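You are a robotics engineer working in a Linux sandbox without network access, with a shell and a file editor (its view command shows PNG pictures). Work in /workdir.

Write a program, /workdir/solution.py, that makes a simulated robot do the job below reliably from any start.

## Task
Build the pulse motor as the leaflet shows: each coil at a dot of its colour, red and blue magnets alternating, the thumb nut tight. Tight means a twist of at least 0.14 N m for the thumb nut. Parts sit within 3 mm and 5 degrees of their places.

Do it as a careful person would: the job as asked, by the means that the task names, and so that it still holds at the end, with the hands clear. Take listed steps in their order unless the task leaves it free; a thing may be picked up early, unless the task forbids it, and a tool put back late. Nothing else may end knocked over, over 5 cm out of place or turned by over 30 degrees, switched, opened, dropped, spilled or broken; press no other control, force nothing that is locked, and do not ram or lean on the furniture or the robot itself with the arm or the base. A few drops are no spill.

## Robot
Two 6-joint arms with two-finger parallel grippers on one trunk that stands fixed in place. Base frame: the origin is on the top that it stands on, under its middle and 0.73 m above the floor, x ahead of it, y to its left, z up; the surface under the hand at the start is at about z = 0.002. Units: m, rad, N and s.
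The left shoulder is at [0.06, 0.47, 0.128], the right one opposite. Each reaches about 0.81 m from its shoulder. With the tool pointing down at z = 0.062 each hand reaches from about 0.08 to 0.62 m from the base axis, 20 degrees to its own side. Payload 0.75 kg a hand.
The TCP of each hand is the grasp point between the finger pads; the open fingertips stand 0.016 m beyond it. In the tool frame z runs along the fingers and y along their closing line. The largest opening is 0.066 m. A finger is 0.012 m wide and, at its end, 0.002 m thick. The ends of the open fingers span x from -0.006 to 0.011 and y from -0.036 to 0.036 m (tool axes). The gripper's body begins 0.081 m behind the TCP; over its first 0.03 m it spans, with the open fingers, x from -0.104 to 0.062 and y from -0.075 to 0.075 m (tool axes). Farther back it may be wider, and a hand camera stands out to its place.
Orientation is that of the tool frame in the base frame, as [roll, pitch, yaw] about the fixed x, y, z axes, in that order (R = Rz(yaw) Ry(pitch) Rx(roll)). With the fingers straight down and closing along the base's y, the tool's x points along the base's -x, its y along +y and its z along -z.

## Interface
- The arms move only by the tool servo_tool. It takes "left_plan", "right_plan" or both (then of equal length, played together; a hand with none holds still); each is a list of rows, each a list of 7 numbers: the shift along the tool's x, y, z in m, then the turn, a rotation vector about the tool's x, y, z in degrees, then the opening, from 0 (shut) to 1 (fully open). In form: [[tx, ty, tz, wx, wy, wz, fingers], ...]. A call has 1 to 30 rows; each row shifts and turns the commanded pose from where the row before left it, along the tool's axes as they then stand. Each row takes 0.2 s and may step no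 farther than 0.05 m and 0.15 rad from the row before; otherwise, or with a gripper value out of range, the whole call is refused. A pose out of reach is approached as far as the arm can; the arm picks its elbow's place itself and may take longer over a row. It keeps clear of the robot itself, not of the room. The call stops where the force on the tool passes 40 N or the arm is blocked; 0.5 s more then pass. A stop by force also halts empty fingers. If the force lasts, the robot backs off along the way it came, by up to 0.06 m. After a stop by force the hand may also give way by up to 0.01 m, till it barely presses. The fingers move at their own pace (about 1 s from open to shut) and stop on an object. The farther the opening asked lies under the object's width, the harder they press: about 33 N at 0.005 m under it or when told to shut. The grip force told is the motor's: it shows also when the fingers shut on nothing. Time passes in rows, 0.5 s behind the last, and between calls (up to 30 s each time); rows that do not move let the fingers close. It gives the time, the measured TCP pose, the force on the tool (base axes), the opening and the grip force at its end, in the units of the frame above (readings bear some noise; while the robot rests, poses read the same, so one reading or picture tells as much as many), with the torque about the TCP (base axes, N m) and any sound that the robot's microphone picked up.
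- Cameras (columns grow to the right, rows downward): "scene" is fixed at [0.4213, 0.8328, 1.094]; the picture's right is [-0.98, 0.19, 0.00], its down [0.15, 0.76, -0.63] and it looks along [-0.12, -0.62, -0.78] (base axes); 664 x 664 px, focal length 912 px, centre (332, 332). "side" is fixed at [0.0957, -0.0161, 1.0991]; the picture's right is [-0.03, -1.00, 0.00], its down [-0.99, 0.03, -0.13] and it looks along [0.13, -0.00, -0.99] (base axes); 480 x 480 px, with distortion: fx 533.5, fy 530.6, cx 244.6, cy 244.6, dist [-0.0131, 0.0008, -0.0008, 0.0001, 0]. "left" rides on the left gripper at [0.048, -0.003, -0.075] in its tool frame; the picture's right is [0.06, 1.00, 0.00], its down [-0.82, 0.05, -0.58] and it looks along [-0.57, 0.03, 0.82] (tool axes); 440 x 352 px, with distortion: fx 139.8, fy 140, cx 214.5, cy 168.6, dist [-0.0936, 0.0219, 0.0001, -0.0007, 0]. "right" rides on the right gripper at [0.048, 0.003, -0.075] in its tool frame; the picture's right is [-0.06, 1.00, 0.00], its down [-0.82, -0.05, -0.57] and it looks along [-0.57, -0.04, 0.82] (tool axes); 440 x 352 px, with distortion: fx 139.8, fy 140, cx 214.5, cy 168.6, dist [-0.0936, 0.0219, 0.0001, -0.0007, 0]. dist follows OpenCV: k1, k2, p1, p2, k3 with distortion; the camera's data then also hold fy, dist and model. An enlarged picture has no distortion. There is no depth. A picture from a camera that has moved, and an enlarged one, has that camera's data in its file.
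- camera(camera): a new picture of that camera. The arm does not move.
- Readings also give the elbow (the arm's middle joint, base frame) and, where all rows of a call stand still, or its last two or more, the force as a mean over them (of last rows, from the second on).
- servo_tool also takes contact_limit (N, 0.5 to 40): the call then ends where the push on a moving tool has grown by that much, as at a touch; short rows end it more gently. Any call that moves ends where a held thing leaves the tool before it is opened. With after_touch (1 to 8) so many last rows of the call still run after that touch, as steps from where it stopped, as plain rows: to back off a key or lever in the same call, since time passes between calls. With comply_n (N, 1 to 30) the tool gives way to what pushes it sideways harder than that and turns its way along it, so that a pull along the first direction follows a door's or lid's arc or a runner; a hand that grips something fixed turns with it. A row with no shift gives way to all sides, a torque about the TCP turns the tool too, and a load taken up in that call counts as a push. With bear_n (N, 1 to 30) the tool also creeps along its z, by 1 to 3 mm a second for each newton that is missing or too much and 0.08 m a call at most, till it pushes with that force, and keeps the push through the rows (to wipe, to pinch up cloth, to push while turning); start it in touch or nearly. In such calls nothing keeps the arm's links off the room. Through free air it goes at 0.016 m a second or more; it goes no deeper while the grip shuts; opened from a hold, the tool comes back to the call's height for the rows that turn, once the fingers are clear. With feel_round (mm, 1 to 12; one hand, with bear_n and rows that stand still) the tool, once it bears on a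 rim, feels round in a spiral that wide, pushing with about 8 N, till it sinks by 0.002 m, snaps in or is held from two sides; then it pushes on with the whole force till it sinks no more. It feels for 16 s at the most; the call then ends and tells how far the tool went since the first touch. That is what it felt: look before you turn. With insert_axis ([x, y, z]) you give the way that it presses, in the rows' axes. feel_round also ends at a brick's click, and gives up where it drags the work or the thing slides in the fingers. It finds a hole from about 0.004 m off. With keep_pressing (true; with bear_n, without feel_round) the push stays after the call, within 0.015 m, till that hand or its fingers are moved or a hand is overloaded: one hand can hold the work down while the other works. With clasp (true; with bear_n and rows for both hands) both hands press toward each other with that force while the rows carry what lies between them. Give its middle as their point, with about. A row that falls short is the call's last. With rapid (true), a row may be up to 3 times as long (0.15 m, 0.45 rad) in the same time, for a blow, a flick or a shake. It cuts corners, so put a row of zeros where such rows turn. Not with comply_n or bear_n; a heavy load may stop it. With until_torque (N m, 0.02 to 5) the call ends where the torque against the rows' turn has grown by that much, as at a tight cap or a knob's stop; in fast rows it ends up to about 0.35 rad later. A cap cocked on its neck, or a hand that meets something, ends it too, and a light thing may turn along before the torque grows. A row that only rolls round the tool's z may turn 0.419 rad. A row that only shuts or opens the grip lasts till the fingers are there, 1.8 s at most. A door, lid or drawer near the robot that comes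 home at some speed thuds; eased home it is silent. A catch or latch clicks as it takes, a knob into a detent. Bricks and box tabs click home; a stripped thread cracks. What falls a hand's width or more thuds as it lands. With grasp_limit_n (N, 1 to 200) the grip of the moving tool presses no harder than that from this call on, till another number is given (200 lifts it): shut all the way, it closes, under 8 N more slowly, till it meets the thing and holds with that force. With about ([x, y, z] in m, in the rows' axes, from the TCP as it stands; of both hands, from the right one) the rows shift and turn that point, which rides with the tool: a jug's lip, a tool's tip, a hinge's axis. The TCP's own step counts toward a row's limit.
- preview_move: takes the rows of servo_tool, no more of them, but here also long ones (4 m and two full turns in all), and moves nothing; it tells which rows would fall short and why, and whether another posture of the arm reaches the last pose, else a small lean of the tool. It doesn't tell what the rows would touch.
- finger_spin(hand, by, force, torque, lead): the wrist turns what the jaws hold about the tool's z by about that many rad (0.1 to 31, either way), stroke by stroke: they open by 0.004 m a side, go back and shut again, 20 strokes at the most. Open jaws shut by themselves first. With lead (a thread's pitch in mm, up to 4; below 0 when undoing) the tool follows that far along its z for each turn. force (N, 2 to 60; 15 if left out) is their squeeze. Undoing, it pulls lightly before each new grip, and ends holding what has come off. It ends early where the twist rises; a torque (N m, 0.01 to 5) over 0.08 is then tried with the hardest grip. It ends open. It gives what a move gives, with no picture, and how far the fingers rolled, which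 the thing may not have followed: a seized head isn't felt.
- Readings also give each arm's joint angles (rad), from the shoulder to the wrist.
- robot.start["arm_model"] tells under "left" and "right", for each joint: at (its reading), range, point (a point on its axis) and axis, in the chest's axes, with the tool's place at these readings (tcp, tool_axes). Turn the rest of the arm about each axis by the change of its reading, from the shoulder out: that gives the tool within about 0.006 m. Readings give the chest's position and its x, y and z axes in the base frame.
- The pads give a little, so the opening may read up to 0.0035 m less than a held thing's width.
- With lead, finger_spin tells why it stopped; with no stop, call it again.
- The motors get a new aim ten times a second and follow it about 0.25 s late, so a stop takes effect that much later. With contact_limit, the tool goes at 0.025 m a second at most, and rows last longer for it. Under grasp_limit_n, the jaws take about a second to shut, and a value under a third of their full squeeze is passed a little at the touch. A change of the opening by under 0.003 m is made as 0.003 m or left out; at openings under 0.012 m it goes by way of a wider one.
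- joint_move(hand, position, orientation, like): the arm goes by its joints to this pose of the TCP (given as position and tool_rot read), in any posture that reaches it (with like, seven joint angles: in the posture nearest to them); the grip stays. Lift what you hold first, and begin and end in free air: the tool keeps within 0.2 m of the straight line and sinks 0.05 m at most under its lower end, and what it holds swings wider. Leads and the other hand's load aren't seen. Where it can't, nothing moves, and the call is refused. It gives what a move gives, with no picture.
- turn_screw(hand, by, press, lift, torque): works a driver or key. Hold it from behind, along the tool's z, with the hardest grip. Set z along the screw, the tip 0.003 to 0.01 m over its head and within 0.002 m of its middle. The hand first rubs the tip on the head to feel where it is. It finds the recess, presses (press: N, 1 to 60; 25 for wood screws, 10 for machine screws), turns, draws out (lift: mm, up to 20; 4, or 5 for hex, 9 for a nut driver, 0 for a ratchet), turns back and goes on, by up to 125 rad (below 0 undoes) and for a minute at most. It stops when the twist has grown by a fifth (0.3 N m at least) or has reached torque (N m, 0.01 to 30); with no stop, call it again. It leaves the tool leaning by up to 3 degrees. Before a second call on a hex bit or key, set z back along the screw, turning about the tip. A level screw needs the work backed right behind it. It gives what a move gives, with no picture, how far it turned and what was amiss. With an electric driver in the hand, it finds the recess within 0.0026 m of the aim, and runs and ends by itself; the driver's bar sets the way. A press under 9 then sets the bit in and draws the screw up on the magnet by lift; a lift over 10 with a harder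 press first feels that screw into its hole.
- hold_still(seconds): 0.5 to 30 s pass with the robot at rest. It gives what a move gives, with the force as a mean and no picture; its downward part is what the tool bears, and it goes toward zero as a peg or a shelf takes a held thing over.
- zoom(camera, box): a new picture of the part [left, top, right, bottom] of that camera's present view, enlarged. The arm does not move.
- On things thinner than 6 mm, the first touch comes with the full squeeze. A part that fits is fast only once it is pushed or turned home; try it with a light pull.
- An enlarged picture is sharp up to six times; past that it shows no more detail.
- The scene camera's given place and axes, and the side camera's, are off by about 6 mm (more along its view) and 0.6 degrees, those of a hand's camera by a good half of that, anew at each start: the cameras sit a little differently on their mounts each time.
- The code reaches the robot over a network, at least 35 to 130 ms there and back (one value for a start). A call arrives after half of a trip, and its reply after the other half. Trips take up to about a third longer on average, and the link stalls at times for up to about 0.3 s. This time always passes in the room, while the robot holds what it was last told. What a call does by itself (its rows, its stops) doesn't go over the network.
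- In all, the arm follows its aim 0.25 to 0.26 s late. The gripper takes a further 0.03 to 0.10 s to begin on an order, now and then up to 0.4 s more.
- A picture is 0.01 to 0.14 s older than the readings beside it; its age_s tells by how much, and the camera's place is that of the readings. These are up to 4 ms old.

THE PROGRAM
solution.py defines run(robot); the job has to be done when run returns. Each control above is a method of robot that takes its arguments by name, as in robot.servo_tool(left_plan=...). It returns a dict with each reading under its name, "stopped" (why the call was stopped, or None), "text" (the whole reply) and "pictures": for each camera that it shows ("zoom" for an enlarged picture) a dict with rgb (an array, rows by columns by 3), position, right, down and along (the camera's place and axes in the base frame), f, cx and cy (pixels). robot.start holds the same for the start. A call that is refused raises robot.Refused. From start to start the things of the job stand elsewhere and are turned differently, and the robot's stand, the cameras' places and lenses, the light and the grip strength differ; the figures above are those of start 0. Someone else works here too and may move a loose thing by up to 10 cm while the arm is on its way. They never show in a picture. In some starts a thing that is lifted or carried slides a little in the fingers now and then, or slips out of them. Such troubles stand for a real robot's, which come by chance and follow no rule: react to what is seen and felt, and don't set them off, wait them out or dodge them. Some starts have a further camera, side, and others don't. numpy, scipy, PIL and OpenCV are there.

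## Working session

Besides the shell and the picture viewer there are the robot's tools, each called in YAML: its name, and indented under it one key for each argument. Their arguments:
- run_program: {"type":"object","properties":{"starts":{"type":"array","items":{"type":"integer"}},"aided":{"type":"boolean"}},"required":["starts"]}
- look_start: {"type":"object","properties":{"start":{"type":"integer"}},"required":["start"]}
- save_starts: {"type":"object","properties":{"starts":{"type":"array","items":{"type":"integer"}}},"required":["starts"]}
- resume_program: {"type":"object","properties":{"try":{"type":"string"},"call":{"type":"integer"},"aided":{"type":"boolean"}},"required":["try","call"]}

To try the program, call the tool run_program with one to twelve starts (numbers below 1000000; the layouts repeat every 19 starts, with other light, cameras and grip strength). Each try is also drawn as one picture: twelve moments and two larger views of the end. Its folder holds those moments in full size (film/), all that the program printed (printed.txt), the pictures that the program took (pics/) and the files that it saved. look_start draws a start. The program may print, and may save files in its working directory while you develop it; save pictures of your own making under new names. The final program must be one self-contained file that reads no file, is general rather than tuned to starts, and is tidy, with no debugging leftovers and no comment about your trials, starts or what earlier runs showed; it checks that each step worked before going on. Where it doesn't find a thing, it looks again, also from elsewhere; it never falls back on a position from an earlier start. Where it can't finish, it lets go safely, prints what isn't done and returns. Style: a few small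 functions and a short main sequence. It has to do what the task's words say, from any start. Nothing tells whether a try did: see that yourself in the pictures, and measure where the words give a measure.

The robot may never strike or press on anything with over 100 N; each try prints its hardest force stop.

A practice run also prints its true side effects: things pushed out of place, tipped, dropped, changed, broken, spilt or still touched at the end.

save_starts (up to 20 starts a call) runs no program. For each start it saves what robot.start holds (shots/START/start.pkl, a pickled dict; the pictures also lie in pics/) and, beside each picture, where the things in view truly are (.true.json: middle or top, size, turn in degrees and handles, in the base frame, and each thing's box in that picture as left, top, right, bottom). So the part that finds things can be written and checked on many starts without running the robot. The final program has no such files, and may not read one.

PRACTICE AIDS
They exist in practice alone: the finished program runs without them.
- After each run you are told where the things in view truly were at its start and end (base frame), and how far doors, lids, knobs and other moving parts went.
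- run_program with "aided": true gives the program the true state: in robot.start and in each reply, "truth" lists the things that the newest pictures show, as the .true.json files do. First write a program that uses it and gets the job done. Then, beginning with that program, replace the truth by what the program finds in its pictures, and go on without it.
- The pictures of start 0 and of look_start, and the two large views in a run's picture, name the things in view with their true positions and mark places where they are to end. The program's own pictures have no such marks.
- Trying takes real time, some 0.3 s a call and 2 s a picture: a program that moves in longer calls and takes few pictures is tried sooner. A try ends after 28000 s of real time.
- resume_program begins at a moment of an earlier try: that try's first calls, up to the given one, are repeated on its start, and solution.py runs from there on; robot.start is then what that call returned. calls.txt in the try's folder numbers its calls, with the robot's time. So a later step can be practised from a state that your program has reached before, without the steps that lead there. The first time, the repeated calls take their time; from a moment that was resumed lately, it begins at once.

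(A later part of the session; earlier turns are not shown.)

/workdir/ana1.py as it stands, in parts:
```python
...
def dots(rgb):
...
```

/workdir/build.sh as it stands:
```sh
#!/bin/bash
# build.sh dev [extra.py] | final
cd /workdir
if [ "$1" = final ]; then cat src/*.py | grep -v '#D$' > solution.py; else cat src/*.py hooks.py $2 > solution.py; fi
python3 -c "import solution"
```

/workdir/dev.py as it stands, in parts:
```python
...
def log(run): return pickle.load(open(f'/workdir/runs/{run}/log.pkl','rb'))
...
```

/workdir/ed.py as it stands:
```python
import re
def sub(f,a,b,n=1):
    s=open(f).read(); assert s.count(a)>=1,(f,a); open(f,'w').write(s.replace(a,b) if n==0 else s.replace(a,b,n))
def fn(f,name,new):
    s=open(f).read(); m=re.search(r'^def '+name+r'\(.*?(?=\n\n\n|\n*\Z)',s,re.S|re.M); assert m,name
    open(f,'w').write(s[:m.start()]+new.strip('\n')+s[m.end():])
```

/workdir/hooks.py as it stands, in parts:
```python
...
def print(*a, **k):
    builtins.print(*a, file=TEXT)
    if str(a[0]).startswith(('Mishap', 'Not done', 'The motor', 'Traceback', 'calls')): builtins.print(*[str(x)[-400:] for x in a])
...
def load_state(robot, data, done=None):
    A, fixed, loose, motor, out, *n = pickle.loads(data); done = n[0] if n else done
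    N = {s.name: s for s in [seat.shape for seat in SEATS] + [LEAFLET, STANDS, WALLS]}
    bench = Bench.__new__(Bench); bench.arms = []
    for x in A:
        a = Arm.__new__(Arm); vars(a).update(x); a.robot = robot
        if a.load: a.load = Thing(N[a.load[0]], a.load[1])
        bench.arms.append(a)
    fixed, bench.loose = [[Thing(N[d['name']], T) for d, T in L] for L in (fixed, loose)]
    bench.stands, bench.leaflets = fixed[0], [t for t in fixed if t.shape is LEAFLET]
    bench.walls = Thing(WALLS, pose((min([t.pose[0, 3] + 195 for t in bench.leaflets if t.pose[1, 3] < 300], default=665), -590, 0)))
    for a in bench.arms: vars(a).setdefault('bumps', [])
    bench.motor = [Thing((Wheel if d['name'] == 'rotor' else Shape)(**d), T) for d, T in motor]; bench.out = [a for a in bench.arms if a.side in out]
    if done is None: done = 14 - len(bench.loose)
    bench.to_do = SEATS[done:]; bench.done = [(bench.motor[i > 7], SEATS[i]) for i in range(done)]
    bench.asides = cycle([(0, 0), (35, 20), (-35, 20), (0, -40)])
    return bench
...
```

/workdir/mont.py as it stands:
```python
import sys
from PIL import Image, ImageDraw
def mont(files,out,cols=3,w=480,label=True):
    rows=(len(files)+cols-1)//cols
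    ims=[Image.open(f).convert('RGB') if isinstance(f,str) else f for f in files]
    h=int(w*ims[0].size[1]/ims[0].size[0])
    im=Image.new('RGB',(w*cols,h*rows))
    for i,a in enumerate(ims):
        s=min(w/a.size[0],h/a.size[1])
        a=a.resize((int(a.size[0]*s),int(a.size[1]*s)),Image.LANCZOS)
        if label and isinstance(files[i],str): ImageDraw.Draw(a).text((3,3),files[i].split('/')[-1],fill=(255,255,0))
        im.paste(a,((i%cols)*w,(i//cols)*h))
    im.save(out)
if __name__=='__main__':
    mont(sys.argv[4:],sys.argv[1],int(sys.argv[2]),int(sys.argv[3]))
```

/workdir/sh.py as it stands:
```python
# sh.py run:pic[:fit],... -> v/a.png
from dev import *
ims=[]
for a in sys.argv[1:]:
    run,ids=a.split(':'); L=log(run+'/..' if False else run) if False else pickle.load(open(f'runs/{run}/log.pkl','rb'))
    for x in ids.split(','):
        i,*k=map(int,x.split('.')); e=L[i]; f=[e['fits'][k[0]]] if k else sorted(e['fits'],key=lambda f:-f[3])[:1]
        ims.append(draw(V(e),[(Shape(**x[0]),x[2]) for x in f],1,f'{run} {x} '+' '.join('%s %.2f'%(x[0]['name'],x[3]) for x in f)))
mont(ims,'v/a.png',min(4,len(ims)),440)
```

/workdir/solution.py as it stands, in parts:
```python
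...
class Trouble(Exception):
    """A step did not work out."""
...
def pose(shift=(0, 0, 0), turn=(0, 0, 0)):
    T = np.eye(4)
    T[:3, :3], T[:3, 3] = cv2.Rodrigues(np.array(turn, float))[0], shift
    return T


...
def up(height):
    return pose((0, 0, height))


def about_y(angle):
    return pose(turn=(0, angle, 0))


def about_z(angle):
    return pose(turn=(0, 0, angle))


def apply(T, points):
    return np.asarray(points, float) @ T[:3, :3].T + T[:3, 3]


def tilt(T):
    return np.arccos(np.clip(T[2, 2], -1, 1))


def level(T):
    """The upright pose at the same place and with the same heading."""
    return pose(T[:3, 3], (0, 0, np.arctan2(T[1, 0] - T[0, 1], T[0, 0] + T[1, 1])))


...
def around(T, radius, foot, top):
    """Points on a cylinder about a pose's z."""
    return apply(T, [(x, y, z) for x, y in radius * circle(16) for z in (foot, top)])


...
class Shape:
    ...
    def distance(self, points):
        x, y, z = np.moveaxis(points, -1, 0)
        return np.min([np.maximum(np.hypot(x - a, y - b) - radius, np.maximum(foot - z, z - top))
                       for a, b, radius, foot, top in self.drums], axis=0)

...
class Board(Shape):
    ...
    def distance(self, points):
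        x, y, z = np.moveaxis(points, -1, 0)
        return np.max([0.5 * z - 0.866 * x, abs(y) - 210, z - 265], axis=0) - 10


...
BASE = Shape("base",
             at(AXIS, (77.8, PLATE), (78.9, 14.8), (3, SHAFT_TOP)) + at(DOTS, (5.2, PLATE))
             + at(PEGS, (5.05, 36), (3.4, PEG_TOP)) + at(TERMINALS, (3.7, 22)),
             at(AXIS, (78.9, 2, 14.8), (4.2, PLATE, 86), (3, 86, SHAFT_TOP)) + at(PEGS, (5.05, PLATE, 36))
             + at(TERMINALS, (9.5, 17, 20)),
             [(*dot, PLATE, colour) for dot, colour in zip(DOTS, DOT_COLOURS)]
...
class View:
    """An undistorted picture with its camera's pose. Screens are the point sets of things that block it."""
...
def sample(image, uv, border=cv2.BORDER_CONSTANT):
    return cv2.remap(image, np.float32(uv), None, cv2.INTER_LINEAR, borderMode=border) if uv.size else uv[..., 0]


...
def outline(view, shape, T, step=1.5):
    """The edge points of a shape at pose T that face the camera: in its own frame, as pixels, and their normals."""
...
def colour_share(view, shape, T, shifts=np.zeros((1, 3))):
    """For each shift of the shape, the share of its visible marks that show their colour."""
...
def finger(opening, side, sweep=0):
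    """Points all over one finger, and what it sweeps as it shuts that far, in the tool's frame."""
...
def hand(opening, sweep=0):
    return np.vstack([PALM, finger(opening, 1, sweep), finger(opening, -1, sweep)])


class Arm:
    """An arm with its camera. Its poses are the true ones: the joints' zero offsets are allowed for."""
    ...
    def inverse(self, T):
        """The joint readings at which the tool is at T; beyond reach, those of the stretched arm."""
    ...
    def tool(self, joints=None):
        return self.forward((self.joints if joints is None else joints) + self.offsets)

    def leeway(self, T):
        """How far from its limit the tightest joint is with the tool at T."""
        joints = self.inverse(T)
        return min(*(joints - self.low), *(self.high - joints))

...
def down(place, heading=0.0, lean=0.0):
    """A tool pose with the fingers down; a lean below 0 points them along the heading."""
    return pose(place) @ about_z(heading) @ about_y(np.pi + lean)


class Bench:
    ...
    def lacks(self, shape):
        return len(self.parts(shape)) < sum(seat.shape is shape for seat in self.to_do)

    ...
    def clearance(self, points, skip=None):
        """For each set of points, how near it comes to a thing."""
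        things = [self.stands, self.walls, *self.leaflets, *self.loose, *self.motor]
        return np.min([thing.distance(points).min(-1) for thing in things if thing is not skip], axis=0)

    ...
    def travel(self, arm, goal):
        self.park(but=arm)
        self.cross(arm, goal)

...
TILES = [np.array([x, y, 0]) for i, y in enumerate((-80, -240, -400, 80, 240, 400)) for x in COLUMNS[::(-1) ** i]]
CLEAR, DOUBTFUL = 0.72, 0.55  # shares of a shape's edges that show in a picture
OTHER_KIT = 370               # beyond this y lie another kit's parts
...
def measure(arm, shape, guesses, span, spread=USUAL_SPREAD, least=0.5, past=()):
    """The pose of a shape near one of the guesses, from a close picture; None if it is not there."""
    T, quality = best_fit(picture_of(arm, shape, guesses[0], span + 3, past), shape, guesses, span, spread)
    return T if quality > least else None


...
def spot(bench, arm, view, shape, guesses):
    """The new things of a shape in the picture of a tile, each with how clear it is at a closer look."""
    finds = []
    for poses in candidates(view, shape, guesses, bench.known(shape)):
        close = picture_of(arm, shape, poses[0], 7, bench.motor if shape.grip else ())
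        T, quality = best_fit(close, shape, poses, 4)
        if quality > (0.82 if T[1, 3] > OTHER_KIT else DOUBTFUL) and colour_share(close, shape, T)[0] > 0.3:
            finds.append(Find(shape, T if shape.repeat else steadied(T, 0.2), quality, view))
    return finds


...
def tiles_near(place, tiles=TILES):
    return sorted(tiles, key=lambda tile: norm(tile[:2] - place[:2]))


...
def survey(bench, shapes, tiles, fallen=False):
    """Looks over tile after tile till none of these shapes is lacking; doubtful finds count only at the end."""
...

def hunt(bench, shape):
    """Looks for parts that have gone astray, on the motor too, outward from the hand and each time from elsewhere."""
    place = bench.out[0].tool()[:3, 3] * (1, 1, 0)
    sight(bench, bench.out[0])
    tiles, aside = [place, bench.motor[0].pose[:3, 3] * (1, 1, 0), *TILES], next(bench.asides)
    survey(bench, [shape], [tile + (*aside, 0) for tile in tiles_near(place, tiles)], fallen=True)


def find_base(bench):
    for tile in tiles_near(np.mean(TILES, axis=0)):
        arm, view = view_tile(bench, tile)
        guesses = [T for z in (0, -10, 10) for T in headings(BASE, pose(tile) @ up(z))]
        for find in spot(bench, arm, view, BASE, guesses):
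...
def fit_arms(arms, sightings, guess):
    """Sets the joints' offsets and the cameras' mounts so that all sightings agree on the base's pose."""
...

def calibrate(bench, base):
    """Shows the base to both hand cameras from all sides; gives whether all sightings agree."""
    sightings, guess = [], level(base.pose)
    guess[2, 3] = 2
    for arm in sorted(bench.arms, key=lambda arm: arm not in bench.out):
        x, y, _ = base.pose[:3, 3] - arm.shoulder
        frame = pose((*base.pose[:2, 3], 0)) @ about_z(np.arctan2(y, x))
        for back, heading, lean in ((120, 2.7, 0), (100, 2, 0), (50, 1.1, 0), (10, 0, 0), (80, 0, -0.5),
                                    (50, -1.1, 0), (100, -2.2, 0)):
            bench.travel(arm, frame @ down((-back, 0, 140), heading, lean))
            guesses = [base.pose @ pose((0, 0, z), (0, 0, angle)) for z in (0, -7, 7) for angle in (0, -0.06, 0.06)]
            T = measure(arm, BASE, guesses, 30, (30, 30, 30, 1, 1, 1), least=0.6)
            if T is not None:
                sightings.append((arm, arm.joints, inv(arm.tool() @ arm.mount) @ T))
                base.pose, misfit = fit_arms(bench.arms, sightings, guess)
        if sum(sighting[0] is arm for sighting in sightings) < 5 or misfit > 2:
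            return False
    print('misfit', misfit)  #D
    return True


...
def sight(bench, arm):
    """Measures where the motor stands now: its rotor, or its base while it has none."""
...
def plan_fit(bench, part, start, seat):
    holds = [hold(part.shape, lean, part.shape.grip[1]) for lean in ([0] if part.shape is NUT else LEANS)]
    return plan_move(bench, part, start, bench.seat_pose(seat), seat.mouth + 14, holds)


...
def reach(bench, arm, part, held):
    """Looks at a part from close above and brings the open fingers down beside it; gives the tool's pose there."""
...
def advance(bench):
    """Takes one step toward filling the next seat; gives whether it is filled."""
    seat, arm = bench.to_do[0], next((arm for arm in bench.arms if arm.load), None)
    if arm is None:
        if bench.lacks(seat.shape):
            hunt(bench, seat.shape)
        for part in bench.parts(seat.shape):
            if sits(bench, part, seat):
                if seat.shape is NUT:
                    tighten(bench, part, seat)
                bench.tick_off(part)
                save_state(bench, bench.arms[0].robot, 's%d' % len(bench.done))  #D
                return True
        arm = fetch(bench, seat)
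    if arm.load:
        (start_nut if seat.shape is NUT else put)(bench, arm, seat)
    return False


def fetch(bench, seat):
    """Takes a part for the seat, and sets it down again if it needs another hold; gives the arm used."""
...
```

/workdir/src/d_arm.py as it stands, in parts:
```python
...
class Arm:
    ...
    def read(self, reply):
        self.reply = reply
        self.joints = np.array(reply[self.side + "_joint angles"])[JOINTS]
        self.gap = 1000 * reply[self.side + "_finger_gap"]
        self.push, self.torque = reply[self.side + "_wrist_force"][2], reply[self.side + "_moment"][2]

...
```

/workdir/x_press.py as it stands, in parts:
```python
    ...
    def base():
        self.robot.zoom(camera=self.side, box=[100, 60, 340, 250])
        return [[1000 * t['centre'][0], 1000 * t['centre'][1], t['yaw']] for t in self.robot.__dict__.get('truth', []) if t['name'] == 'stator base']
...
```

View /workdir/v/a.png

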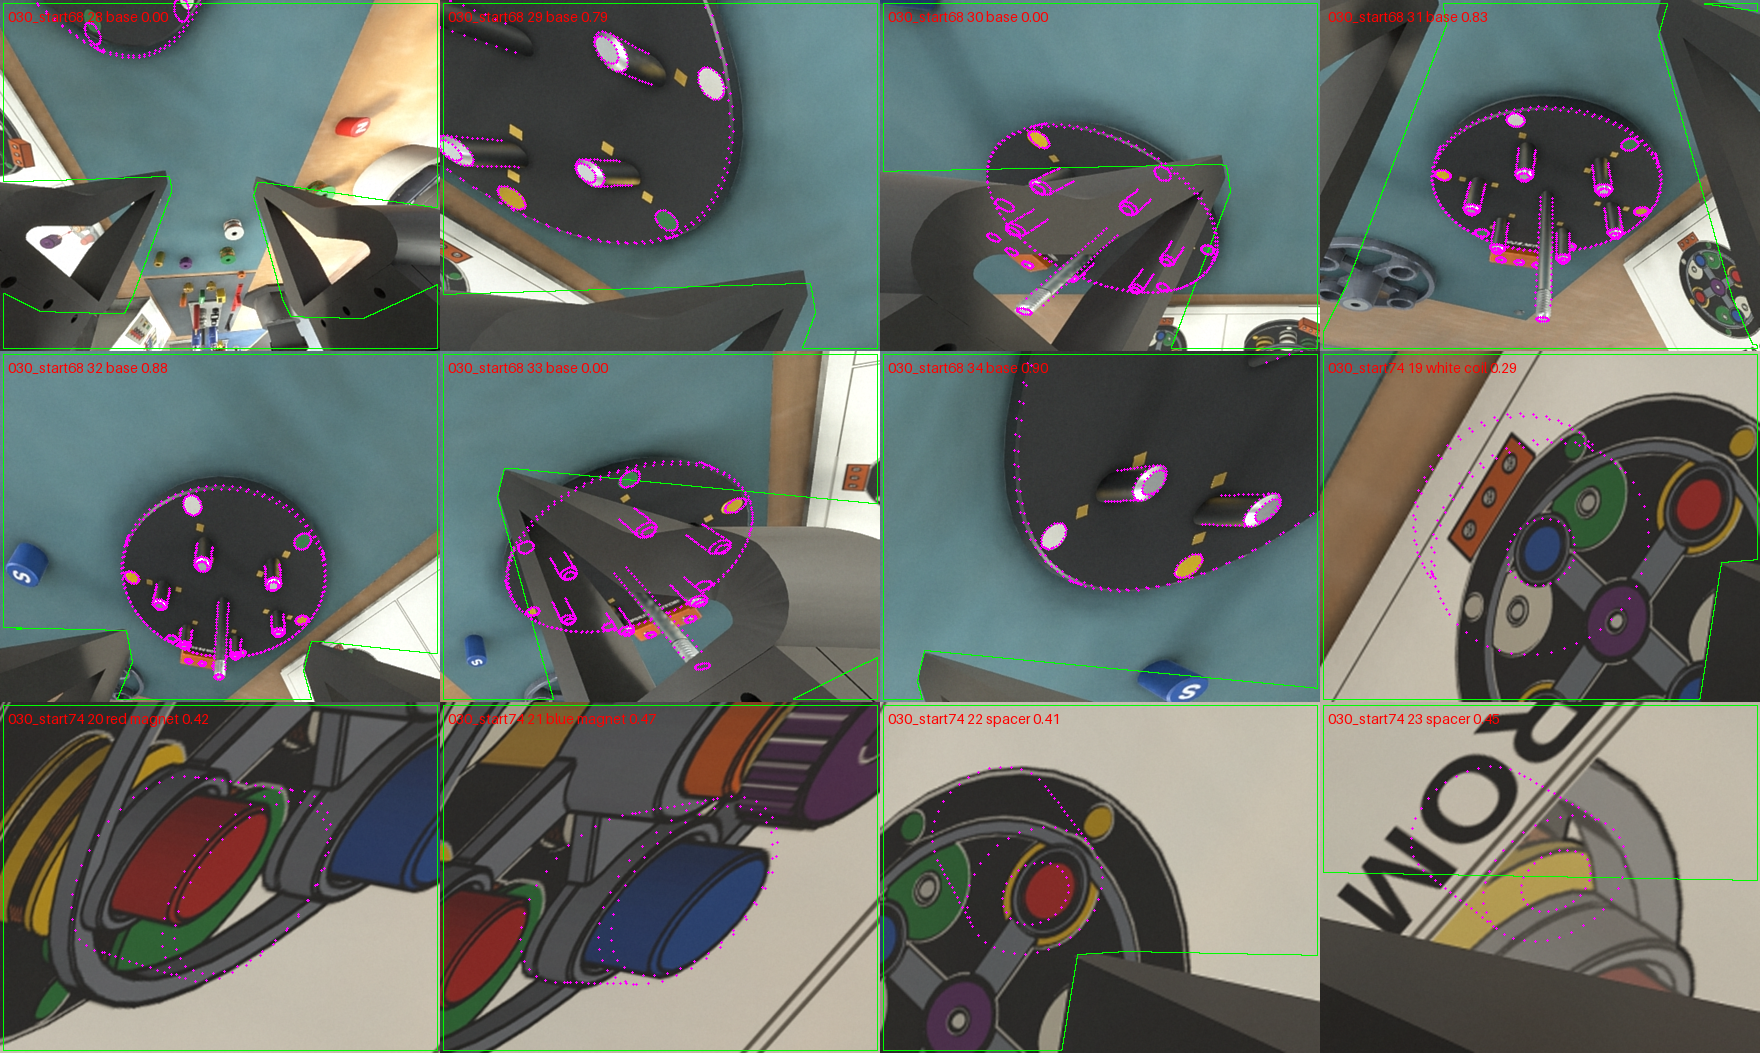

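```bash
cd /workdir && python3 sh.py 030_start74:27,28,31 && cat > /tmp/s.py <<'EOF'
import glob,re,collections
import numpy as np
S=collections.defaultdict(list)
for f in sorted(glob.glob('runs/02[3-9]_*/log.txt')+glob.glob('runs/03*/log.txt')):
    L=open(f).read().split('FOUND')[0].split('\n'); pics=[]
    for l in L:
        m=re.match(r'\s+\[pic (\d+) (.*) q (\S+) c (\S+)\]',l)
        if m: pics.append(m.groups())
        m=re.match(r'\s+found (.*?) \[.*\] q (\S+) .* True True',l)
        if m:
            p=[p for p in pics if p[1]==m[1] and p[2]==m[2]]
            if p: S[m[1]].append((float(p[-1][3]),float(m[2]),f.split('/')[1],p[-1][0]))
for k,v in S.items():
    v.sort(); print(k,len(v),'median c',v[len(v)//2][0],v[:5]); v.sort(key=lambda x:x[1]); print('     low q',v[:4])
EOF
python3 /tmp/s.py
```

```text
red magnet 63 median c 0.98 [(0.82, 1.0, '030_start74', '31'), (0.86, 0.98, '029_start63', '40'), (0.86, 0.98, '030_start63', '51'), (0.87, 0.93, '027_start49', '31'), (0.88, 1.0, '029_start2006', '31')]
     low q [(1.0, 0.77, '027_start35', '29'), (0.98, 0.8, '029_start59', '23'), (0.9, 0.81, '029_start57', '29'), (1.0, 0.81, '027_start43', '43')]
blue magnet 64 median c 1.0 [(0.57, 0.89, '027_start35', '30'), (0.64, 0.91, '029_start51', '31'), (0.66, 0.93, '030_start73', '29'), (0.67, 0.88, '027_start51', '32'), (0.71, 0.83, '030_start70', '28')]
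     low q [(1.0, 0.75, '027_start55', '36'), (1.0, 0.76, '027_start43', '26'), (1.0, 0.76, '027_start50', '31'), (1.0, 0.77, '027_start49', '37')]
rotor 31 median c 1.0 [(1.0, 0.95, '030_start67', '36'), (1.0, 0.96, '027_start49', '49'), (1.0, 0.96, '029_start62', '33'), (1.0, 0.97, '027_start52', '36'), (1.0, 0.97, '029_start58', '30')]
     low q [(1.0, 0.95, '030_start67', '36'), (1.0, 0.96, '027_start49', '49'), (1.0, 0.96, '029_start62', '33'), (1.0, 0.97, '027_start52', '36')]
spacer 32 median c 1.0 [(0.53, 0.98, '027_start48', '44'), (0.57, 0.99, '030_start70', '46'), (0.6, 0.99, '027_start49', '62'), (0.63, 0.98, '029_start2006', '61'), (0.67, 0.96, '029_start64', '55')]
     low q [(1.0, 0.76, '030_start63', '67'), (1.0, 0.78, '029_start63', '55'), (1.0, 0.82, '030_start75', '40'), (1.0, 0.9, '030_start72', '31')]
green coil 64 median c 1.0 [(0.57, 0.93, '030_start75', '55'), (0.64, 0.93, '029_start61', '51'), (0.65, 0.9, '027_start37', '54'), (0.65, 0.95, '030_start61', '55'), (0.67, 0.98, '027_start35', '46')]
     low q [(1.0, 0.79, '030_start74', '55'), (0.99, 0.8, '027_start43', '53'), (0.99, 0.81, '030_start70', '53'), (1.0, 0.81, '029_start64', '50')]
yellow coil 64 median c 0.98 [(0.58, 0.96, '027_start50', '42'), (0.68, 0.87, '029_start63', '29'), (0.7, 0.86, '030_start63', '39'), (0.71, 0.8, '030_start73', '54'), (0.78, 0.9, '029_start58', '39')]
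     low q [(0.92, 0.79, '027_start55', '60'), (0.71, 0.8, '030_start73', '54'), (0.82, 0.81, '030_start74', '50'), (1.0, 0.81, '027_start43', '55')]
white coil 64 median c 0.82 [(0.57, 0.79, '027_start43', '42'), (0.57, 0.87, '029_start57', '50'), (0.58, 0.82, '027_start43', '45'), (0.6, 0.95, '029_start51', '48'), (0.62, 0.83, '030_start67', '47')]
     low q [(0.73, 0.76, '027_start51', '38'), (0.57, 0.79, '027_start43', '42'), (0.83, 0.8, '029_start62', '43'), (0.69, 0.81, '027_start48', '45')]
collar 32 median c 1.0 [(0.38, 0.73, '030_start74', '28'), (0.75, 1.0, '027_start43', '46'), (0.77, 1.0, '029_start62', '47'), (0.84, 0.98, '030_start67', '57'), (0.86, 1.0, '027_start37', '21')]
     low q [(0.38, 0.73, '030_start74', '28'), (1.0, 0.92, '030_start73', '52'), (1.0, 0.93, '029_start59', '60'), (1.0, 0.97, '027_start35', '57')]
thumb nut 32 median c 0.99 [(0.71, 0.91, '030_start63', '65'), (0.75, 0.81, '030_start71', '56'), (0.75, 0.93, '029_start63', '53'), (0.85, 0.8, '030_start73', '56'), (0.85, 0.85, '027_start48', '48')]
     low q [(1.0, 0.76, '029_start57', '56'), (0.94, 0.79, '029_start2006', '60'), (0.85, 0.8, '030_start73', '56'), (0.75, 0.81, '030_start71', '56')]
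```

View /workdir/v/a.png

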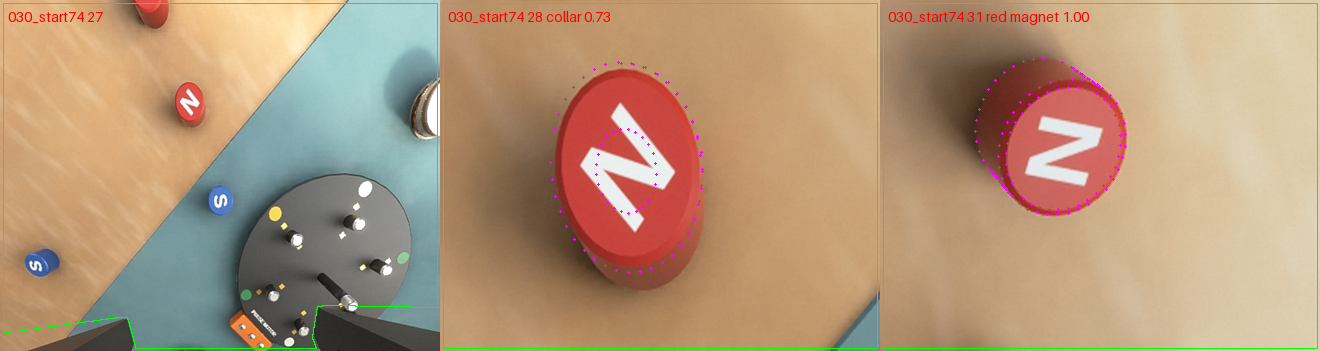

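```bash
cd /workdir && cat > /tmp/s.py <<'EOF'
import glob,re,collections
S=collections.defaultdict(list)
for f in sorted(glob.glob('runs/0*/log.txt')):
    T=open(f).read()
    if 'FOUND' not in T: continue
    L=T.split('FOUND',1)[1].split('\n'); pics=[]
    for i,l in enumerate(L):
        m=re.match(r'\s+\[pic (\d+) (.*) q (\S+) c (\S+)\]',l)
        if m: pics.append(m.groups())
        m=re.match(r'\s+found (.*?) \[.*\] q (\S+) tilt (\S+) .* True True',l)
        if m:
            p=[p for p in pics if p[1]==m[1] and p[2]==m[2]]
            nxt=[x for x in L[i+1:i+14] if x.startswith(('  seen','Mishap','  found'))]
            if p: S[m[1].split()[-1]].append((float(p[-1][3]),float(m[2]),int(m[3]),f.split('/')[1][1:].replace('_start',':'),p[-1][0],nxt[0].split()[0] if nxt else '-'))
for k,v in S.items():
    v.sort(); print(k,len(v)); [print('    ',*x) for x in v[:14]]
EOF
python3 /tmp/s.py
```

```text
spacer 14
     0.37 0.6 107 21:22 165 found
     0.39 0.71 88 21:22 382 found
     0.64 0.62 89 21:22 197 Mishap:
     0.67 0.77 110 21:22 230 found
     0.75 0.71 88 21:22 97 found
     0.83 0.66 13 21:22 334 found
     0.83 0.66 98 21:22 334 found
     0.86 0.67 76 21:22 267 found
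     0.87 0.58 64 21:22 137 found
     1.0 0.66 103 21:22 213 found
     1.0 0.97 0 22:35 65 found
     1.0 0.99 0 29:63 64 found
     1.0 1.0 0 21:37 59 seen
     1.0 1.0 0 27:49 71 seen
coil 15
     0.57 0.89 0 30:61 92 found
     0.65 0.91 0 29:58 77 seen
     0.71 0.95 0 21:33 84 found
     0.75 0.98 0 27:49 88 seen
     0.79 0.85 0 22:47 102 seen
     0.8 0.78 0 27:51 114 seen
     0.81 0.83 0 30:74 86 seen
     0.86 0.85 0 21:26 85 seen
     0.93 0.87 0 29:65 81 seen
     0.93 0.93 0 21:33 111 seen
     0.94 0.85 0 30:73 80 seen
     0.96 0.79 0 27:43 91 seen
     0.96 0.86 0 22:30 96 seen
     0.96 1.0 0 30:63 112 seen
nut 6
     0.62 0.9 0 27:55 164 seen
     0.99 0.79 171 22:38 142 seen
     1.0 0.73 85 29:61 166 found
     1.0 0.79 179 22:38 147 found
     1.0 0.79 180 29:61 181 found
     1.0 0.8 179 22:38 150 seen
magnet 3
     0.93 0.91 0 29:61 143 seen
     1.0 0.83 0 27:35 116 seen
     1.0 0.92 0 29:62 124 seen
rotor 1
     1.0 0.99 0 30:70 101 seen
```

```bash
cd /workdir && cat > /tmp/e4.py <<'EOF'
import sys,re; sys.path.insert(0,'/workdir')
from ed import *
A,B,C,D,E,F,G,H = ['src/'+n+'.py' for n in 'a_geom b_parts c_vision d_arm e_bench f_find g_hands h_main'.split()]
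sub(F,'''        if quality > (0.82 if T[1, 3] > OTHER_KIT else DOUBTFUL) and colour_share(close, shape, T)[0] > 0.3:
''','''        quality -= 2 * max(0, 0.52 - colour_share(close, shape, T)[0])
        if quality > (0.82 if T[1, 3] > OTHER_KIT else DOUBTFUL):
''')
fn(F,'hunt','''
def hunt(bench, shape):
    """Looks for a stray part outward from the hand, each time from elsewhere; gives whether it has turned up."""
    place, aside = bench.out[0].tool()[:3, 3] * (1, 1, 0), next(bench.asides)
    sight(bench, bench.out[0])
    tiles = [tile + aside for tile in tiles_near(place, [place, bench.motor[0].pose[:3, 3] * (1, 1, 0), *TILES])]
    survey(bench, [shape], tiles, fallen=True)
    if bench.lacks(shape):  # it may have been taken for another part
        bench.loose = []
        survey(bench, [seat.shape for seat in bench.to_do], tiles)
    return not bench.lacks(shape)
''')
sub(E,'cycle([(0, 0), (35, 20), (-35, 20), (0, -40)])','cycle([(0, 0, 0), (35, 20, 0), (-35, 20, 0), (0, -40, 0)])')
sub('hooks.py','cycle([(0, 0), (35, 20), (-35, 20), (0, -40)])','cycle([(0, 0, 0), (35, 20, 0), (-35, 20, 0), (0, -40, 0)])')
fn(F,'calibrate','''
def viewpoints(arm, spot):
    """Tool poses from which the hand's camera sees a spot from all sides, at a slant if it is beyond reach."""
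    x, y, _ = spot - arm.shoulder
    frames = [pose((*spot[:2], 0)) @ about_z(np.arctan2(y, x)) @ about_y(-slant) for slant in np.arange(0, 0.9, 0.1)]
    for back, heading, lean in ((120, 2.7, 0), (100, 2, 0), (50, 1.1, 0), (10, 0, 0), (80, 0, -0.5),
                                (50, -1.1, 0), (100, -2.2, 0)):
        poses = [frame @ down((-back, 0, 140), heading, lean) for frame in frames]
        yield max([up(140 - T[2, 3]) @ T for T in poses], key=lambda T: min(0, arm.leeway(T)))


def calibrate(bench, base):
    """Shows the base to both hand cameras from all sides; gives whether all sightings agree."""
    sightings, guess, aside = [], level(base.pose), next(bench.asides)
    guess[2, 3] = 2
    for arm in sorted(bench.arms, key=lambda arm: arm not in bench.out):
        for viewpoint in viewpoints(arm, base.pose[:3, 3] + np.divide(aside, 2)):
            bench.travel(arm, viewpoint)
            guesses = [base.pose @ pose((0, 0, z), (0, 0, angle)) for z in (0, -7, 7) for angle in (0, -0.06, 0.06)]
            T = measure(arm, BASE, guesses, 30, (30, 30, 30, 1, 1, 1), least=0.6)
            if T is not None:
                sightings.append((arm, arm.joints, inv(arm.tool() @ arm.mount) @ T))
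                base.pose, misfit = fit_arms(bench.arms, sightings, guess)
        if sum(sighting[0] is arm for sighting in sightings) < 5 or misfit > 2:
            return False
    print('misfit', misfit)  #D
    return True
''')
sub(H,'''        if bench.lacks(seat.shape):
            hunt(bench, seat.shape)
''','')
sub(H,'''        arm = fetch(bench, seat)
''','''        if bench.lacks(seat.shape) and hunt(bench, seat.shape):
            return False
        arm = fetch(bench, seat)
''')
EOF
python3 /tmp/e4.py && ./build.sh dev && cat > t_cal.py <<'EOF'
from solution import *
import builtins; P = builtins.print
b = load_state(None, open('runs/030_start68/t87.pkl','rb').read())
for arm, spots in ((b.arms[0], [(365,-201),(340,-55),(420,-220),(470,0),(300,-230),(200,100),(280,130)]), (b.arms[1], [(365,-201),(345,22),(400,110),(470,0),(220,-200),(300,-230)])):
  for s in spots:
    out = []
    for T in viewpoints(arm, np.array([*s, 2.])):
        lw = arm.leeway(T)
        T = arm.tool(np.clip(arm.inverse(T), arm.low, arm.high))
        screens = [apply(T, dots[dots[:, 2] > -60]) for dots in (finger(66, 1), finger(66, -1))]
        v = View(dict(f=140, cx=240, cy=190, rgb=np.zeros((390, 490, 3), np.uint8)), T @ arm.mount, screens)
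        _, uv, _ = outline(v, BASE, pose((*s, 2)))
        out.append('%.2f/%.1f/%.2f/%.0f' % ((sample(v.open, uv[None])[0] > .9).mean(), np.pi - tilt(T), lw, apply(T, hand(66))[:, 2].min()))
    P(arm.side, s, *out)
EOF
python3 t_cal.py
```

```text
left (365, -201) 0.46/0.2/0.11/121 0.98/0.3/0.25/115 0.92/0.4/0.07/111 1.00/0.5/0.01/122 1.00/0.5/0.08/122 0.92/0.4/0.07/111 0.95/0.3/0.25/116
left (340, -55) 0.35/0.0/0.21/124 0.81/0.0/0.60/124 0.83/0.0/0.17/124 0.99/0.1/0.10/123 1.00/0.5/0.48/122 0.80/0.0/0.17/124 0.87/0.0/0.60/124
left (420, -220) 0.65/0.4/0.21/118 1.00/0.4/0.14/112 1.00/0.6/0.30/107 1.00/0.7/0.28/122 1.00/0.7/0.36/122 0.99/0.6/0.30/107 1.00/0.4/0.14/113
left (470, 0) 0.42/0.0/0.21/124 0.81/0.0/0.38/124 0.84/0.1/0.23/120 1.00/0.2/0.18/123 1.00/0.5/0.53/122 0.83/0.1/0.23/120 0.87/0.0/0.38/124
left (300, -230) 0.46/0.2/0.07/121 0.99/0.3/0.22/115 0.94/0.4/0.03/111 1.00/0.6/0.35/122 1.00/0.5/0.03/122 0.93/0.4/0.03/111 0.95/0.3/0.22/116
left (200, 100) 0.33/0.0/0.09/124 0.84/0.0/0.16/124 0.82/0.0/0.32/124 0.97/0.0/0.44/124 0.98/0.4/-0.07/101 0.78/0.0/0.32/124 0.87/0.0/0.16/124
left (280, 130) 0.39/0.0/0.13/124 0.81/0.0/0.19/124 0.84/0.0/0.35/124 0.99/0.0/0.47/124 1.00/0.5/-0.03/111 0.81/0.0/0.35/124 0.87/0.0/0.19/124
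right (365, -201) 0.52/0.0/0.14/124 0.98/0.0/0.20/124 0.85/0.0/0.36/124 0.99/0.0/0.48/124 1.00/0.5/-0.02/115 0.94/0.0/0.36/124 0.80/0.0/0.20/124
right (345, 22) 0.55/0.0/0.22/124 0.98/0.0/0.58/124 0.85/0.0/0.43/124 1.00/0.1/0.38/123 1.00/0.5/0.50/122 0.86/0.0/0.43/124 0.83/0.0/0.58/124
right (400, 110) 0.56/0.0/0.08/124 1.00/0.1/0.25/121 0.87/0.2/0.05/117 1.00/0.4/0.38/122 1.00/0.5/0.60/122 0.88/0.2/0.05/117 0.85/0.1/0.25/121
right (470, 0) 0.52/0.0/0.22/124 0.98/0.0/0.39/124 0.84/0.1/0.24/120 1.00/0.2/0.18/123 1.00/0.5/0.60/122 0.91/0.1/0.24/120 0.81/0.0/0.39/124
right (220, -200) 0.37/0.2/-0.19/83 0.88/0.1/-0.11/95 0.85/0.0/0.06/124 1.00/0.0/0.19/124 0.79/0.1/-0.39/34 0.86/0.0/0.06/124 0.70/0.1/-0.11/96
right (300, -230) 0.41/0.1/-0.09/101 0.97/0.0/-0.02/117 0.85/0.0/0.14/124 0.99/0.0/0.27/124 0.80/0.2/-0.28/51 0.92/0.0/0.14/124 0.75/0.0/-0.02/118
```

```bash
cd /workdir && cat > /tmp/e5.py <<'EOF'
import sys,re; sys.path.insert(0,'/workdir')
from ed import *
F='src/f_find.py'
fn(F,'viewpoints','''
def viewpoints(arm, spot):
    """Tool poses from which the hand's camera sees a spot from all sides, slanted as far as the arm's reach needs."""
    x, y, _ = spot - arm.shoulder
    frame, slants = pose((*spot[:2], 0)) @ about_z(np.arctan2(y, x)), sorted(np.arange(-6, 9) / 10, key=abs)
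    for back, heading, lean in ((120, 2.7, 0), (100, 2, 0), (50, 1.1, 0), (10, 0, 0), (80, 0, -0.5),
                                (50, -1.1, 0), (100, -2.2, 0)):
        poses = [frame @ about_y(-slant) @ down((-back, 0, 140), heading, lean) for slant in slants]
        yield max([up(max(0, 140 - T[2, 3])) @ T for T in poses], key=lambda T: min(0, arm.leeway(T)))
''')
EOF
python3 /tmp/e5.py && ./build.sh dev && python3 t_cal.py
```

```text
left (365, -201) 0.46/0.2/0.11/121 0.98/0.3/0.25/115 0.92/0.4/0.07/111 1.00/0.5/0.01/122 1.00/0.5/0.08/122 0.92/0.4/0.07/111 0.95/0.3/0.25/116
left (340, -55) 0.35/0.0/0.21/124 0.81/0.0/0.60/124 0.83/0.0/0.17/124 0.99/0.1/0.10/123 1.00/0.5/0.48/122 0.80/0.0/0.17/124 0.87/0.0/0.60/124
left (420, -220) 0.65/0.4/0.21/118 1.00/0.4/0.14/112 1.00/0.6/0.30/107 1.00/0.7/0.28/122 1.00/0.7/0.36/122 0.99/0.6/0.30/107 1.00/0.4/0.14/113
left (470, 0) 0.42/0.0/0.21/124 0.81/0.0/0.38/124 0.84/0.1/0.23/120 1.00/0.2/0.18/123 1.00/0.5/0.53/122 0.83/0.1/0.23/120 0.87/0.0/0.38/124
left (300, -230) 0.46/0.2/0.07/121 0.99/0.3/0.22/115 0.94/0.4/0.03/111 1.00/0.6/0.35/122 1.00/0.5/0.03/122 0.93/0.4/0.03/111 0.95/0.3/0.22/116
left (200, 100) 0.33/0.0/0.09/124 0.84/0.0/0.16/124 0.82/0.0/0.32/124 0.97/0.0/0.44/124 1.00/0.4/0.03/129 0.78/0.0/0.32/124 0.87/0.0/0.16/124
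left (280, 130) 0.39/0.0/0.13/124 0.81/0.0/0.19/124 0.84/0.0/0.35/124 0.99/0.0/0.47/124 1.00/0.4/0.06/129 0.81/0.0/0.35/124 0.87/0.0/0.19/124
right (365, -201) 0.52/0.0/0.14/124 0.98/0.0/0.20/124 0.85/0.0/0.36/124 0.99/0.0/0.48/124 1.00/0.4/0.07/129 0.94/0.0/0.36/124 0.80/0.0/0.20/124
right (345, 22) 0.55/0.0/0.22/124 0.98/0.0/0.58/124 0.85/0.0/0.43/124 1.00/0.1/0.38/123 1.00/0.5/0.50/122 0.86/0.0/0.43/124 0.83/0.0/0.58/124
right (400, 110) 0.56/0.0/0.08/124 1.00/0.1/0.25/121 0.87/0.2/0.05/117 1.00/0.4/0.38/122 1.00/0.5/0.60/122 0.88/0.2/0.05/117 0.85/0.1/0.25/121
right (470, 0) 0.52/0.0/0.22/124 0.98/0.0/0.39/124 0.84/0.1/0.24/120 1.00/0.2/0.18/123 1.00/0.5/0.60/122 0.91/0.1/0.24/120 0.81/0.0/0.39/124
right (220, -200) 0.66/0.2/0.04/141 0.97/0.2/0.11/134 0.85/0.0/0.06/124 1.00/0.0/0.19/124 1.00/0.1/0.08/143 0.86/0.0/0.06/124 0.84/0.2/0.11/135
right (300, -230) 0.53/0.1/0.02/133 0.98/0.1/0.08/130 0.85/0.0/0.14/124 0.99/0.0/0.27/124 1.00/0.2/0.05/140 0.92/0.0/0.14/124 0.82/0.1/0.08/130
```

```bash
cd /workdir && cat t_plan.py; cat dev.py | head -60; nproc; ls shots | wc -l; ls shots/0 shots/0/pics
```

```text
from dev import *
h=open('hooks.py').read(); exec(h[h.index('def save_state'):h.index('_run = run')])
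def lying(sh,mid,axis): 
    return sh.resting(np.array(mid)-(0,0,sh.radius),np.pi/2,np.arctan2(axis[1],axis[0]))
def rep(b,part):
    seat=b.to_do[0]; t=time.time()
    for k in range(4):
        p=plan_fit(b,part,part.pose,seat)
        if p.cost>7: p=min(p,plan_relay(b,part,seat))
        if not p.arm: print('    none'); break
        c,T=best_turn(b,p.arm,part,part.pose,p.held,35); tool=T@inv(p.held)
        print('    cost %.1f'%p.cost,p.arm.side,'lean %.0f'%(180-np.degrees(tilt(p.held))),'ends' if abs(p.held[1,2])>.7 else 'sides','mid in tool',Thing(part.shape,p.held).middle,'tool z',tool[:3,2],'room %.1f'%b.clearance(apply(tool,hand(part.shape.width(p.held)+10)),part),None if p.stop is None else (p.stop[:3,3],p.stop[:3,2]),'t %.1f'%(time.time()-t))
        if p.stop is None: break
        part.pose=p.stop
if __name__=='__main__':
  g=max(log('015_start6')[129]['fits'],key=lambda f:f[3])[2]
  g0=[f[2] for e in log('015_start6') for f in e['fits'] if f[0]['name']=='green coil' and tilt(f[2])>1 and f[3]>.65][0]
  R=MAGNETS['red']
  for run,st,sh,T in [('6','t162',COILS['green'],g0),('6','t353',COILS['green'],g),('5','t321',R,lying(R,(371,-29,51),(.98,.19))),('5','t321',R,lying(R,(371,-29,51),(-.98,-.19))),('3','t356',R,lying(R,(198,-164,10),(.12,.99))),('3','t356',R,lying(R,(198,-164,10),(-.12,-.99))),('2','t363',R,lying(R,(446,-21,12),(1,.3))),('2','t363',R,lying(R,(446,-21,12),(-1,-.3)))]:
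    b=load_state(None,open(f'runs/015_start{run}/{st}.pkl','rb').read()); part=Thing(sh,T); b.loose.append(part); print(run,st,part.middle,T[:3,2]); rep(b,part)
import pickle,sys,glob,io,itertools,time
for _f in sorted(glob.glob('/workdir/src/*.py')): exec(compile(open(_f).read(),_f,'exec'))
from PIL import Image,ImageDraw
from mont import mont
View.note=lambda v,s,g,T,q:setattr(v,'q',q)
np.set_printoptions(precision=2,suppress=True,linewidth=200)
def V(e):
    rgb=np.array(Image.open(io.BytesIO(e['png'])));v=View(dict(e,rgb=rgb),e['camera'],e['screens']);v.rgb=rgb;return v
def log(run): return pickle.load(open(f'/workdir/runs/{run}/log.pkl','rb'))
def draw(v,items,k=2,text=''):
    rgb=v.rgb.copy();rgb[cv2.morphologyEx(v.open,cv2.MORPH_GRADIENT,np.ones((2,2)))>0]=(0,255,0)
    im=Image.fromarray(rgb).resize((v.rgb.shape[1]*k,v.rgb.shape[0]*k),Image.BICUBIC);d=ImageDraw.Draw(im)
    for (sh,T),col in zip(items,itertools.cycle([(255,0,255),(0,255,255),(255,255,0),(0,255,0)])):
        for u in (outline(v,sh,T)[1]+.5)*k-.5: d.ellipse([u[0]-1,u[1]-1,u[0]+1,u[1]+1],fill=col)
    d.text((8,8),text,fill=(255,0,0),font_size=14*k);return im
def show(L,ids,out='v/a.png',cols=4,w=440,n=1):
    ims=[]
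    for i in ids:
        e=L[i];f=sorted(e['fits'],key=lambda f:-f[3])[:n]
        ims.append(draw(V(e),[(Shape(**x[0]),x[2]) for x in f],2,f'{i} '+' '.join('%s %.2f'%(x[0]['name'],x[3]) for x in f)))
    mont(ims,out,min(cols,len(ims)),w)
if __name__=='__main__': show(log(sys.argv[1]),[int(x) for x in sys.argv[2:]])
2
58
shots/0:
pics
start.pkl

shots/0/pics:
000_left.json
000_left.png
000_left.true.json
000_right.json
000_right.png
000_right.true.json
000_scene.json
000_scene.png
000_scene.true.json
000_side.json
000_side.png
000_side.true.json
```

```bash
cd /workdir && cat > t_kin.py <<'EOF'
import solution as S, glob, sys
from solution import *
import builtins; P = builtins.print
states = {}
for f in sorted(glob.glob('runs/02[7-9]_*/s0.pkl') + glob.glob('runs/03*/s0.pkl')):
    data = open(f, 'rb').read(); b = load_state(None, data)
    if len(b.loose) == 14 and '030_start74' not in f: states[int(f.split('start')[1].split('/')[0]) % 19] = data
W = dict()
def note(arm, joints):
    b = W['b']; T = arm.tool(joints); pts = apply(T, hand(max(arm.gap, arm.opening)))
    things = [b.stands, b.walls, *b.leaflets, *[t for t in W['things'] if t is not W['held']], *b.motor]
    d, name = min((t.distance(pts).min(), t.shape.name) for t in things)
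    d, name = min((d, name), (pts[:, 2].min(), 'table'))
    if arm.load and W['phase'] == 'travel':
        pts = apply(T, arm.load.hull)
        d, name = min((d, name), *[(t.distance(pts).min(), 'load-' + t.shape.name) for t in things], (pts[:, 2].min(), 'load-table'))
    W['worst'] = min(W['worst'], (round(d, 1), name, W['phase'], W['step']))
def play(arm, path):
    for j in path: note(arm, (j + arm.joints) / 2); note(arm, j); arm.joints = j.copy()
    if not arm.load: arm.gap = arm.opening
def nudge(arm, point, goal):
    T = pose(goal - apply(arm.tool(), point)) @ arm.tool(); j = arm.inverse(T); j = arm.joints + (j - arm.joints + np.pi) % (2 * np.pi) - np.pi
    arm.joints = np.clip(j, arm.low - .1, arm.high + .1); note(arm, arm.joints)
def roll(arm, angle, *a, **k):
    for _ in range(10): arm.joints = arm.joints + np.eye(6)[5] * angle * arm.mirror[5] / 10; note(arm, arm.joints)
    return True
def fingers(arm, o):
    arm.opening = arm.gap = o
    if o == 0:
        W['held'] = min(W['things'], key=lambda t: norm(t.middle - arm.tool()[:3, 3])); arm.gap = W['held'].shape.grip[0]
def release(bench, arm, part, room):
    W['things'].remove(W['held']); W['things'].append(part); W['held'] = None
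    _release(bench, arm, part, room)
def sink(arm, goal, h): nudge(arm, arm.load.pose[:3, 3], goal[:3, 3] + (0, 0, max(h, 0))); return True
def cross(b, arm, goal):
    W['phase'] = 'travel'; _cross(b, arm, goal); W['phase'] = 'near'
    W['miss'] = max(W['miss'], (round(norm(arm.tool()[:3, 3] - goal[:3, 3])), W['step']))
def take(b, plan): W['plans'].append((round(plan.cost, 1), plan.part.shape.name, plan.stop is not None, round(np.pi - tilt(plan.held), 2))); _take(b, plan)
def tick(b, part): W['things'].remove(part); _tick(b, part)
_release, _cross, _take, _tick = S.release, Bench.cross, S.take, Bench.tick_off
Arm.play, Arm.nudge, Arm.roll, Arm.fingers, Bench.cross, Bench.tick_off = play, nudge, roll, fingers, cross, tick
S.release, S.sink, S.take, S.check_load, S.save_state = release, sink, take, lambda arm: None, lambda *a: None
S.measure = lambda arm, shape, guesses, *a, **k: guesses[0].copy()
def tighten(b, nut, seat):
    plan = plan_fit(b, nut, level(nut.pose), seat)
    if not plan.arm: raise Trouble('no hand for nut')
    reach(b, plan.arm, nut, plan.held); b.loose.append(nut)
S.tighten = tighten
class R: n = 0
for seed in range(int(sys.argv[1]), int(sys.argv[2])):
    rng = np.random.default_rng(seed); k = sorted(states)[seed % len(states)]; b = load_state(None, states[k])
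    for a in b.arms: a.robot = R; a.push = 0
    for _ in range(300):
        t = b.motor[0] if seed % 2 else b.loose[rng.integers(14)]
        a = rng.random() * 6.28; T = pose((*rng.uniform(60, 100) * np.array([np.cos(a), np.sin(a)]), 0)) @ t.pose
        if b.clearance(np.vstack([around(T, r * min(t.shape.radius, 80), 5, 15) for r in (1, .7, .4, 0)]), t) > 10: t.pose = T; break
    W.update(b=b, things=list(b.loose), held=None, worst=(99,), phase='', step='cal', miss=(0,), plans=[])
    t0 = time.time(); out = 'ok'; moved = (t.shape.name, t.pose[:2, 3].round().tolist())
    try:
        for arm in b.arms:
            for T in viewpoints(arm, b.motor[0].pose[:3, 3]): b.travel(arm, T)
        for i in range(60):
            if b.to_do: W['step'] = b.to_do[0].shape.name; advance(b)
        if b.to_do: out = 'LOOP'
    except Trouble as e: out = 'FAIL ' + str(e)
    P(seed, k, *moved, out, 'worst', *W['worst'], 'miss', *W['miss'], 'cost', *max(W['plans'], default=()), 'relays', sum(p[2] for p in W['plans']), 'lean', max([p[3] for p in W['plans']], default=0), '%.0fs' % (time.time() - t0), flush=True)
EOF
export OMP_NUM_THREADS=1 OPENBLAS_NUM_THREADS=1; timeout 500 python3 t_kin.py 0 12
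```

```text
0 0 spacer [277.0, 92.0] ok worst 0.1 table near collar miss 0 yellow coil cost 2.8 white coil False 0.2 relays 1 lean 0.2 37s
1 1 base [340.0, 4.0] ok worst 0.5 rotor near collar miss 0 yellow coil cost 2.8 white coil False 0.2 relays 0 lean 0.2 30s
2 2 blue magnet [221.0, -237.0] ok worst 0.4 base near white coil miss 99 white coil cost 4.0 white coil False 0.6 relays 1 lean 0.6 38s
3 3 base [395.0, 42.0] ok worst 0.5 rotor near collar miss 94 blue magnet cost 3.5 red magnet False 0.6 relays 0 lean 0.6 35s
4 4 thumb nut [322.0, 257.0] ok worst 0.5 rotor near collar miss 85 collar cost 3.6 white coil False 0.6 relays 1 lean 0.6 38s
5 5 base [383.0, -79.0] ok worst 0.4 base near white coil miss 117 white coil cost 4.1 white coil False 0.6 relays 1 lean 0.6 42s
6 6 green coil [183.0, 158.0] ok worst 0.5 rotor near collar miss 123 yellow coil cost 4.1 collar False 0.4 relays 1 lean 0.4 42s
7 7 base [247.0, -20.0] ok worst 0.5 rotor near collar miss 0 yellow coil cost 2.8 red magnet False 0.2 relays 0 lean 0.4 30s
8 8 green coil [212.0, 268.0] ok worst 0.5 rotor near collar miss 0 yellow coil cost 2.8 red magnet False 0.4 relays 0 lean 0.4 32s
9 9 base [272.0, -27.0] ok worst 0.5 rotor near collar miss 0 yellow coil cost 2.7 white coil False 0.2 relays 0 lean 0.2 30s
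10 10 yellow coil [424.0, 300.0] ok worst 0.5 rotor near collar miss 0 yellow coil cost 2.7 white coil False 0.2 relays 0 lean 0.2 35s
11 11 base [287.0, -153.0] ok worst 0.2 table near collar miss 115 spacer cost 4.2 collar False 0.6 relays 1 lean 0.6 41s
```

```bash
cd /workdir && sed -i "s/    W\['miss'\] = max(W\['miss'\], (round(norm(arm.tool()\[:3, 3\] - goal\[:3, 3\])), W\['step'\]))/    W['miss'] = max(W['miss'], (round(norm(arm.tool()[:3, 3] - goal[:3, 3])), W['step'], sys._getframe(2).f_code.co_name, arm.side, 'lw %.2f lean %.2f' % (arm.leeway(goal), np.pi - tilt(goal))))/" t_kin.py && export OMP_NUM_THREADS=1 OPENBLAS_NUM_THREADS=1; (python3 t_kin.py 2 4 & python3 t_kin.py 5 7; wait)
```

```text
2 2 blue magnet [221.0, -237.0] ok worst 0.4 base near white coil miss 99 white coil overlook left lw -0.04 lean 0.00 cost 4.0 white coil False 0.6 relays 1 lean 0.6 40s
5 5 base [383.0, -79.0] ok worst 0.4 base near white coil miss 117 white coil overlook left lw -0.04 lean 0.00 cost 4.1 white coil False 0.6 relays 1 lean 0.6 44s
3 3 base [395.0, 42.0] ok worst 0.5 rotor near collar miss 94 blue magnet overlook right lw -0.03 lean 0.00 cost 3.5 red magnet False 0.6 relays 0 lean 0.6 37s
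6 6 green coil [183.0, 158.0] ok worst 0.5 rotor near collar miss 123 yellow coil overlook left lw -0.03 lean 0.00 cost 4.1 collar False 0.4 relays 1 lean 0.4 45s
```

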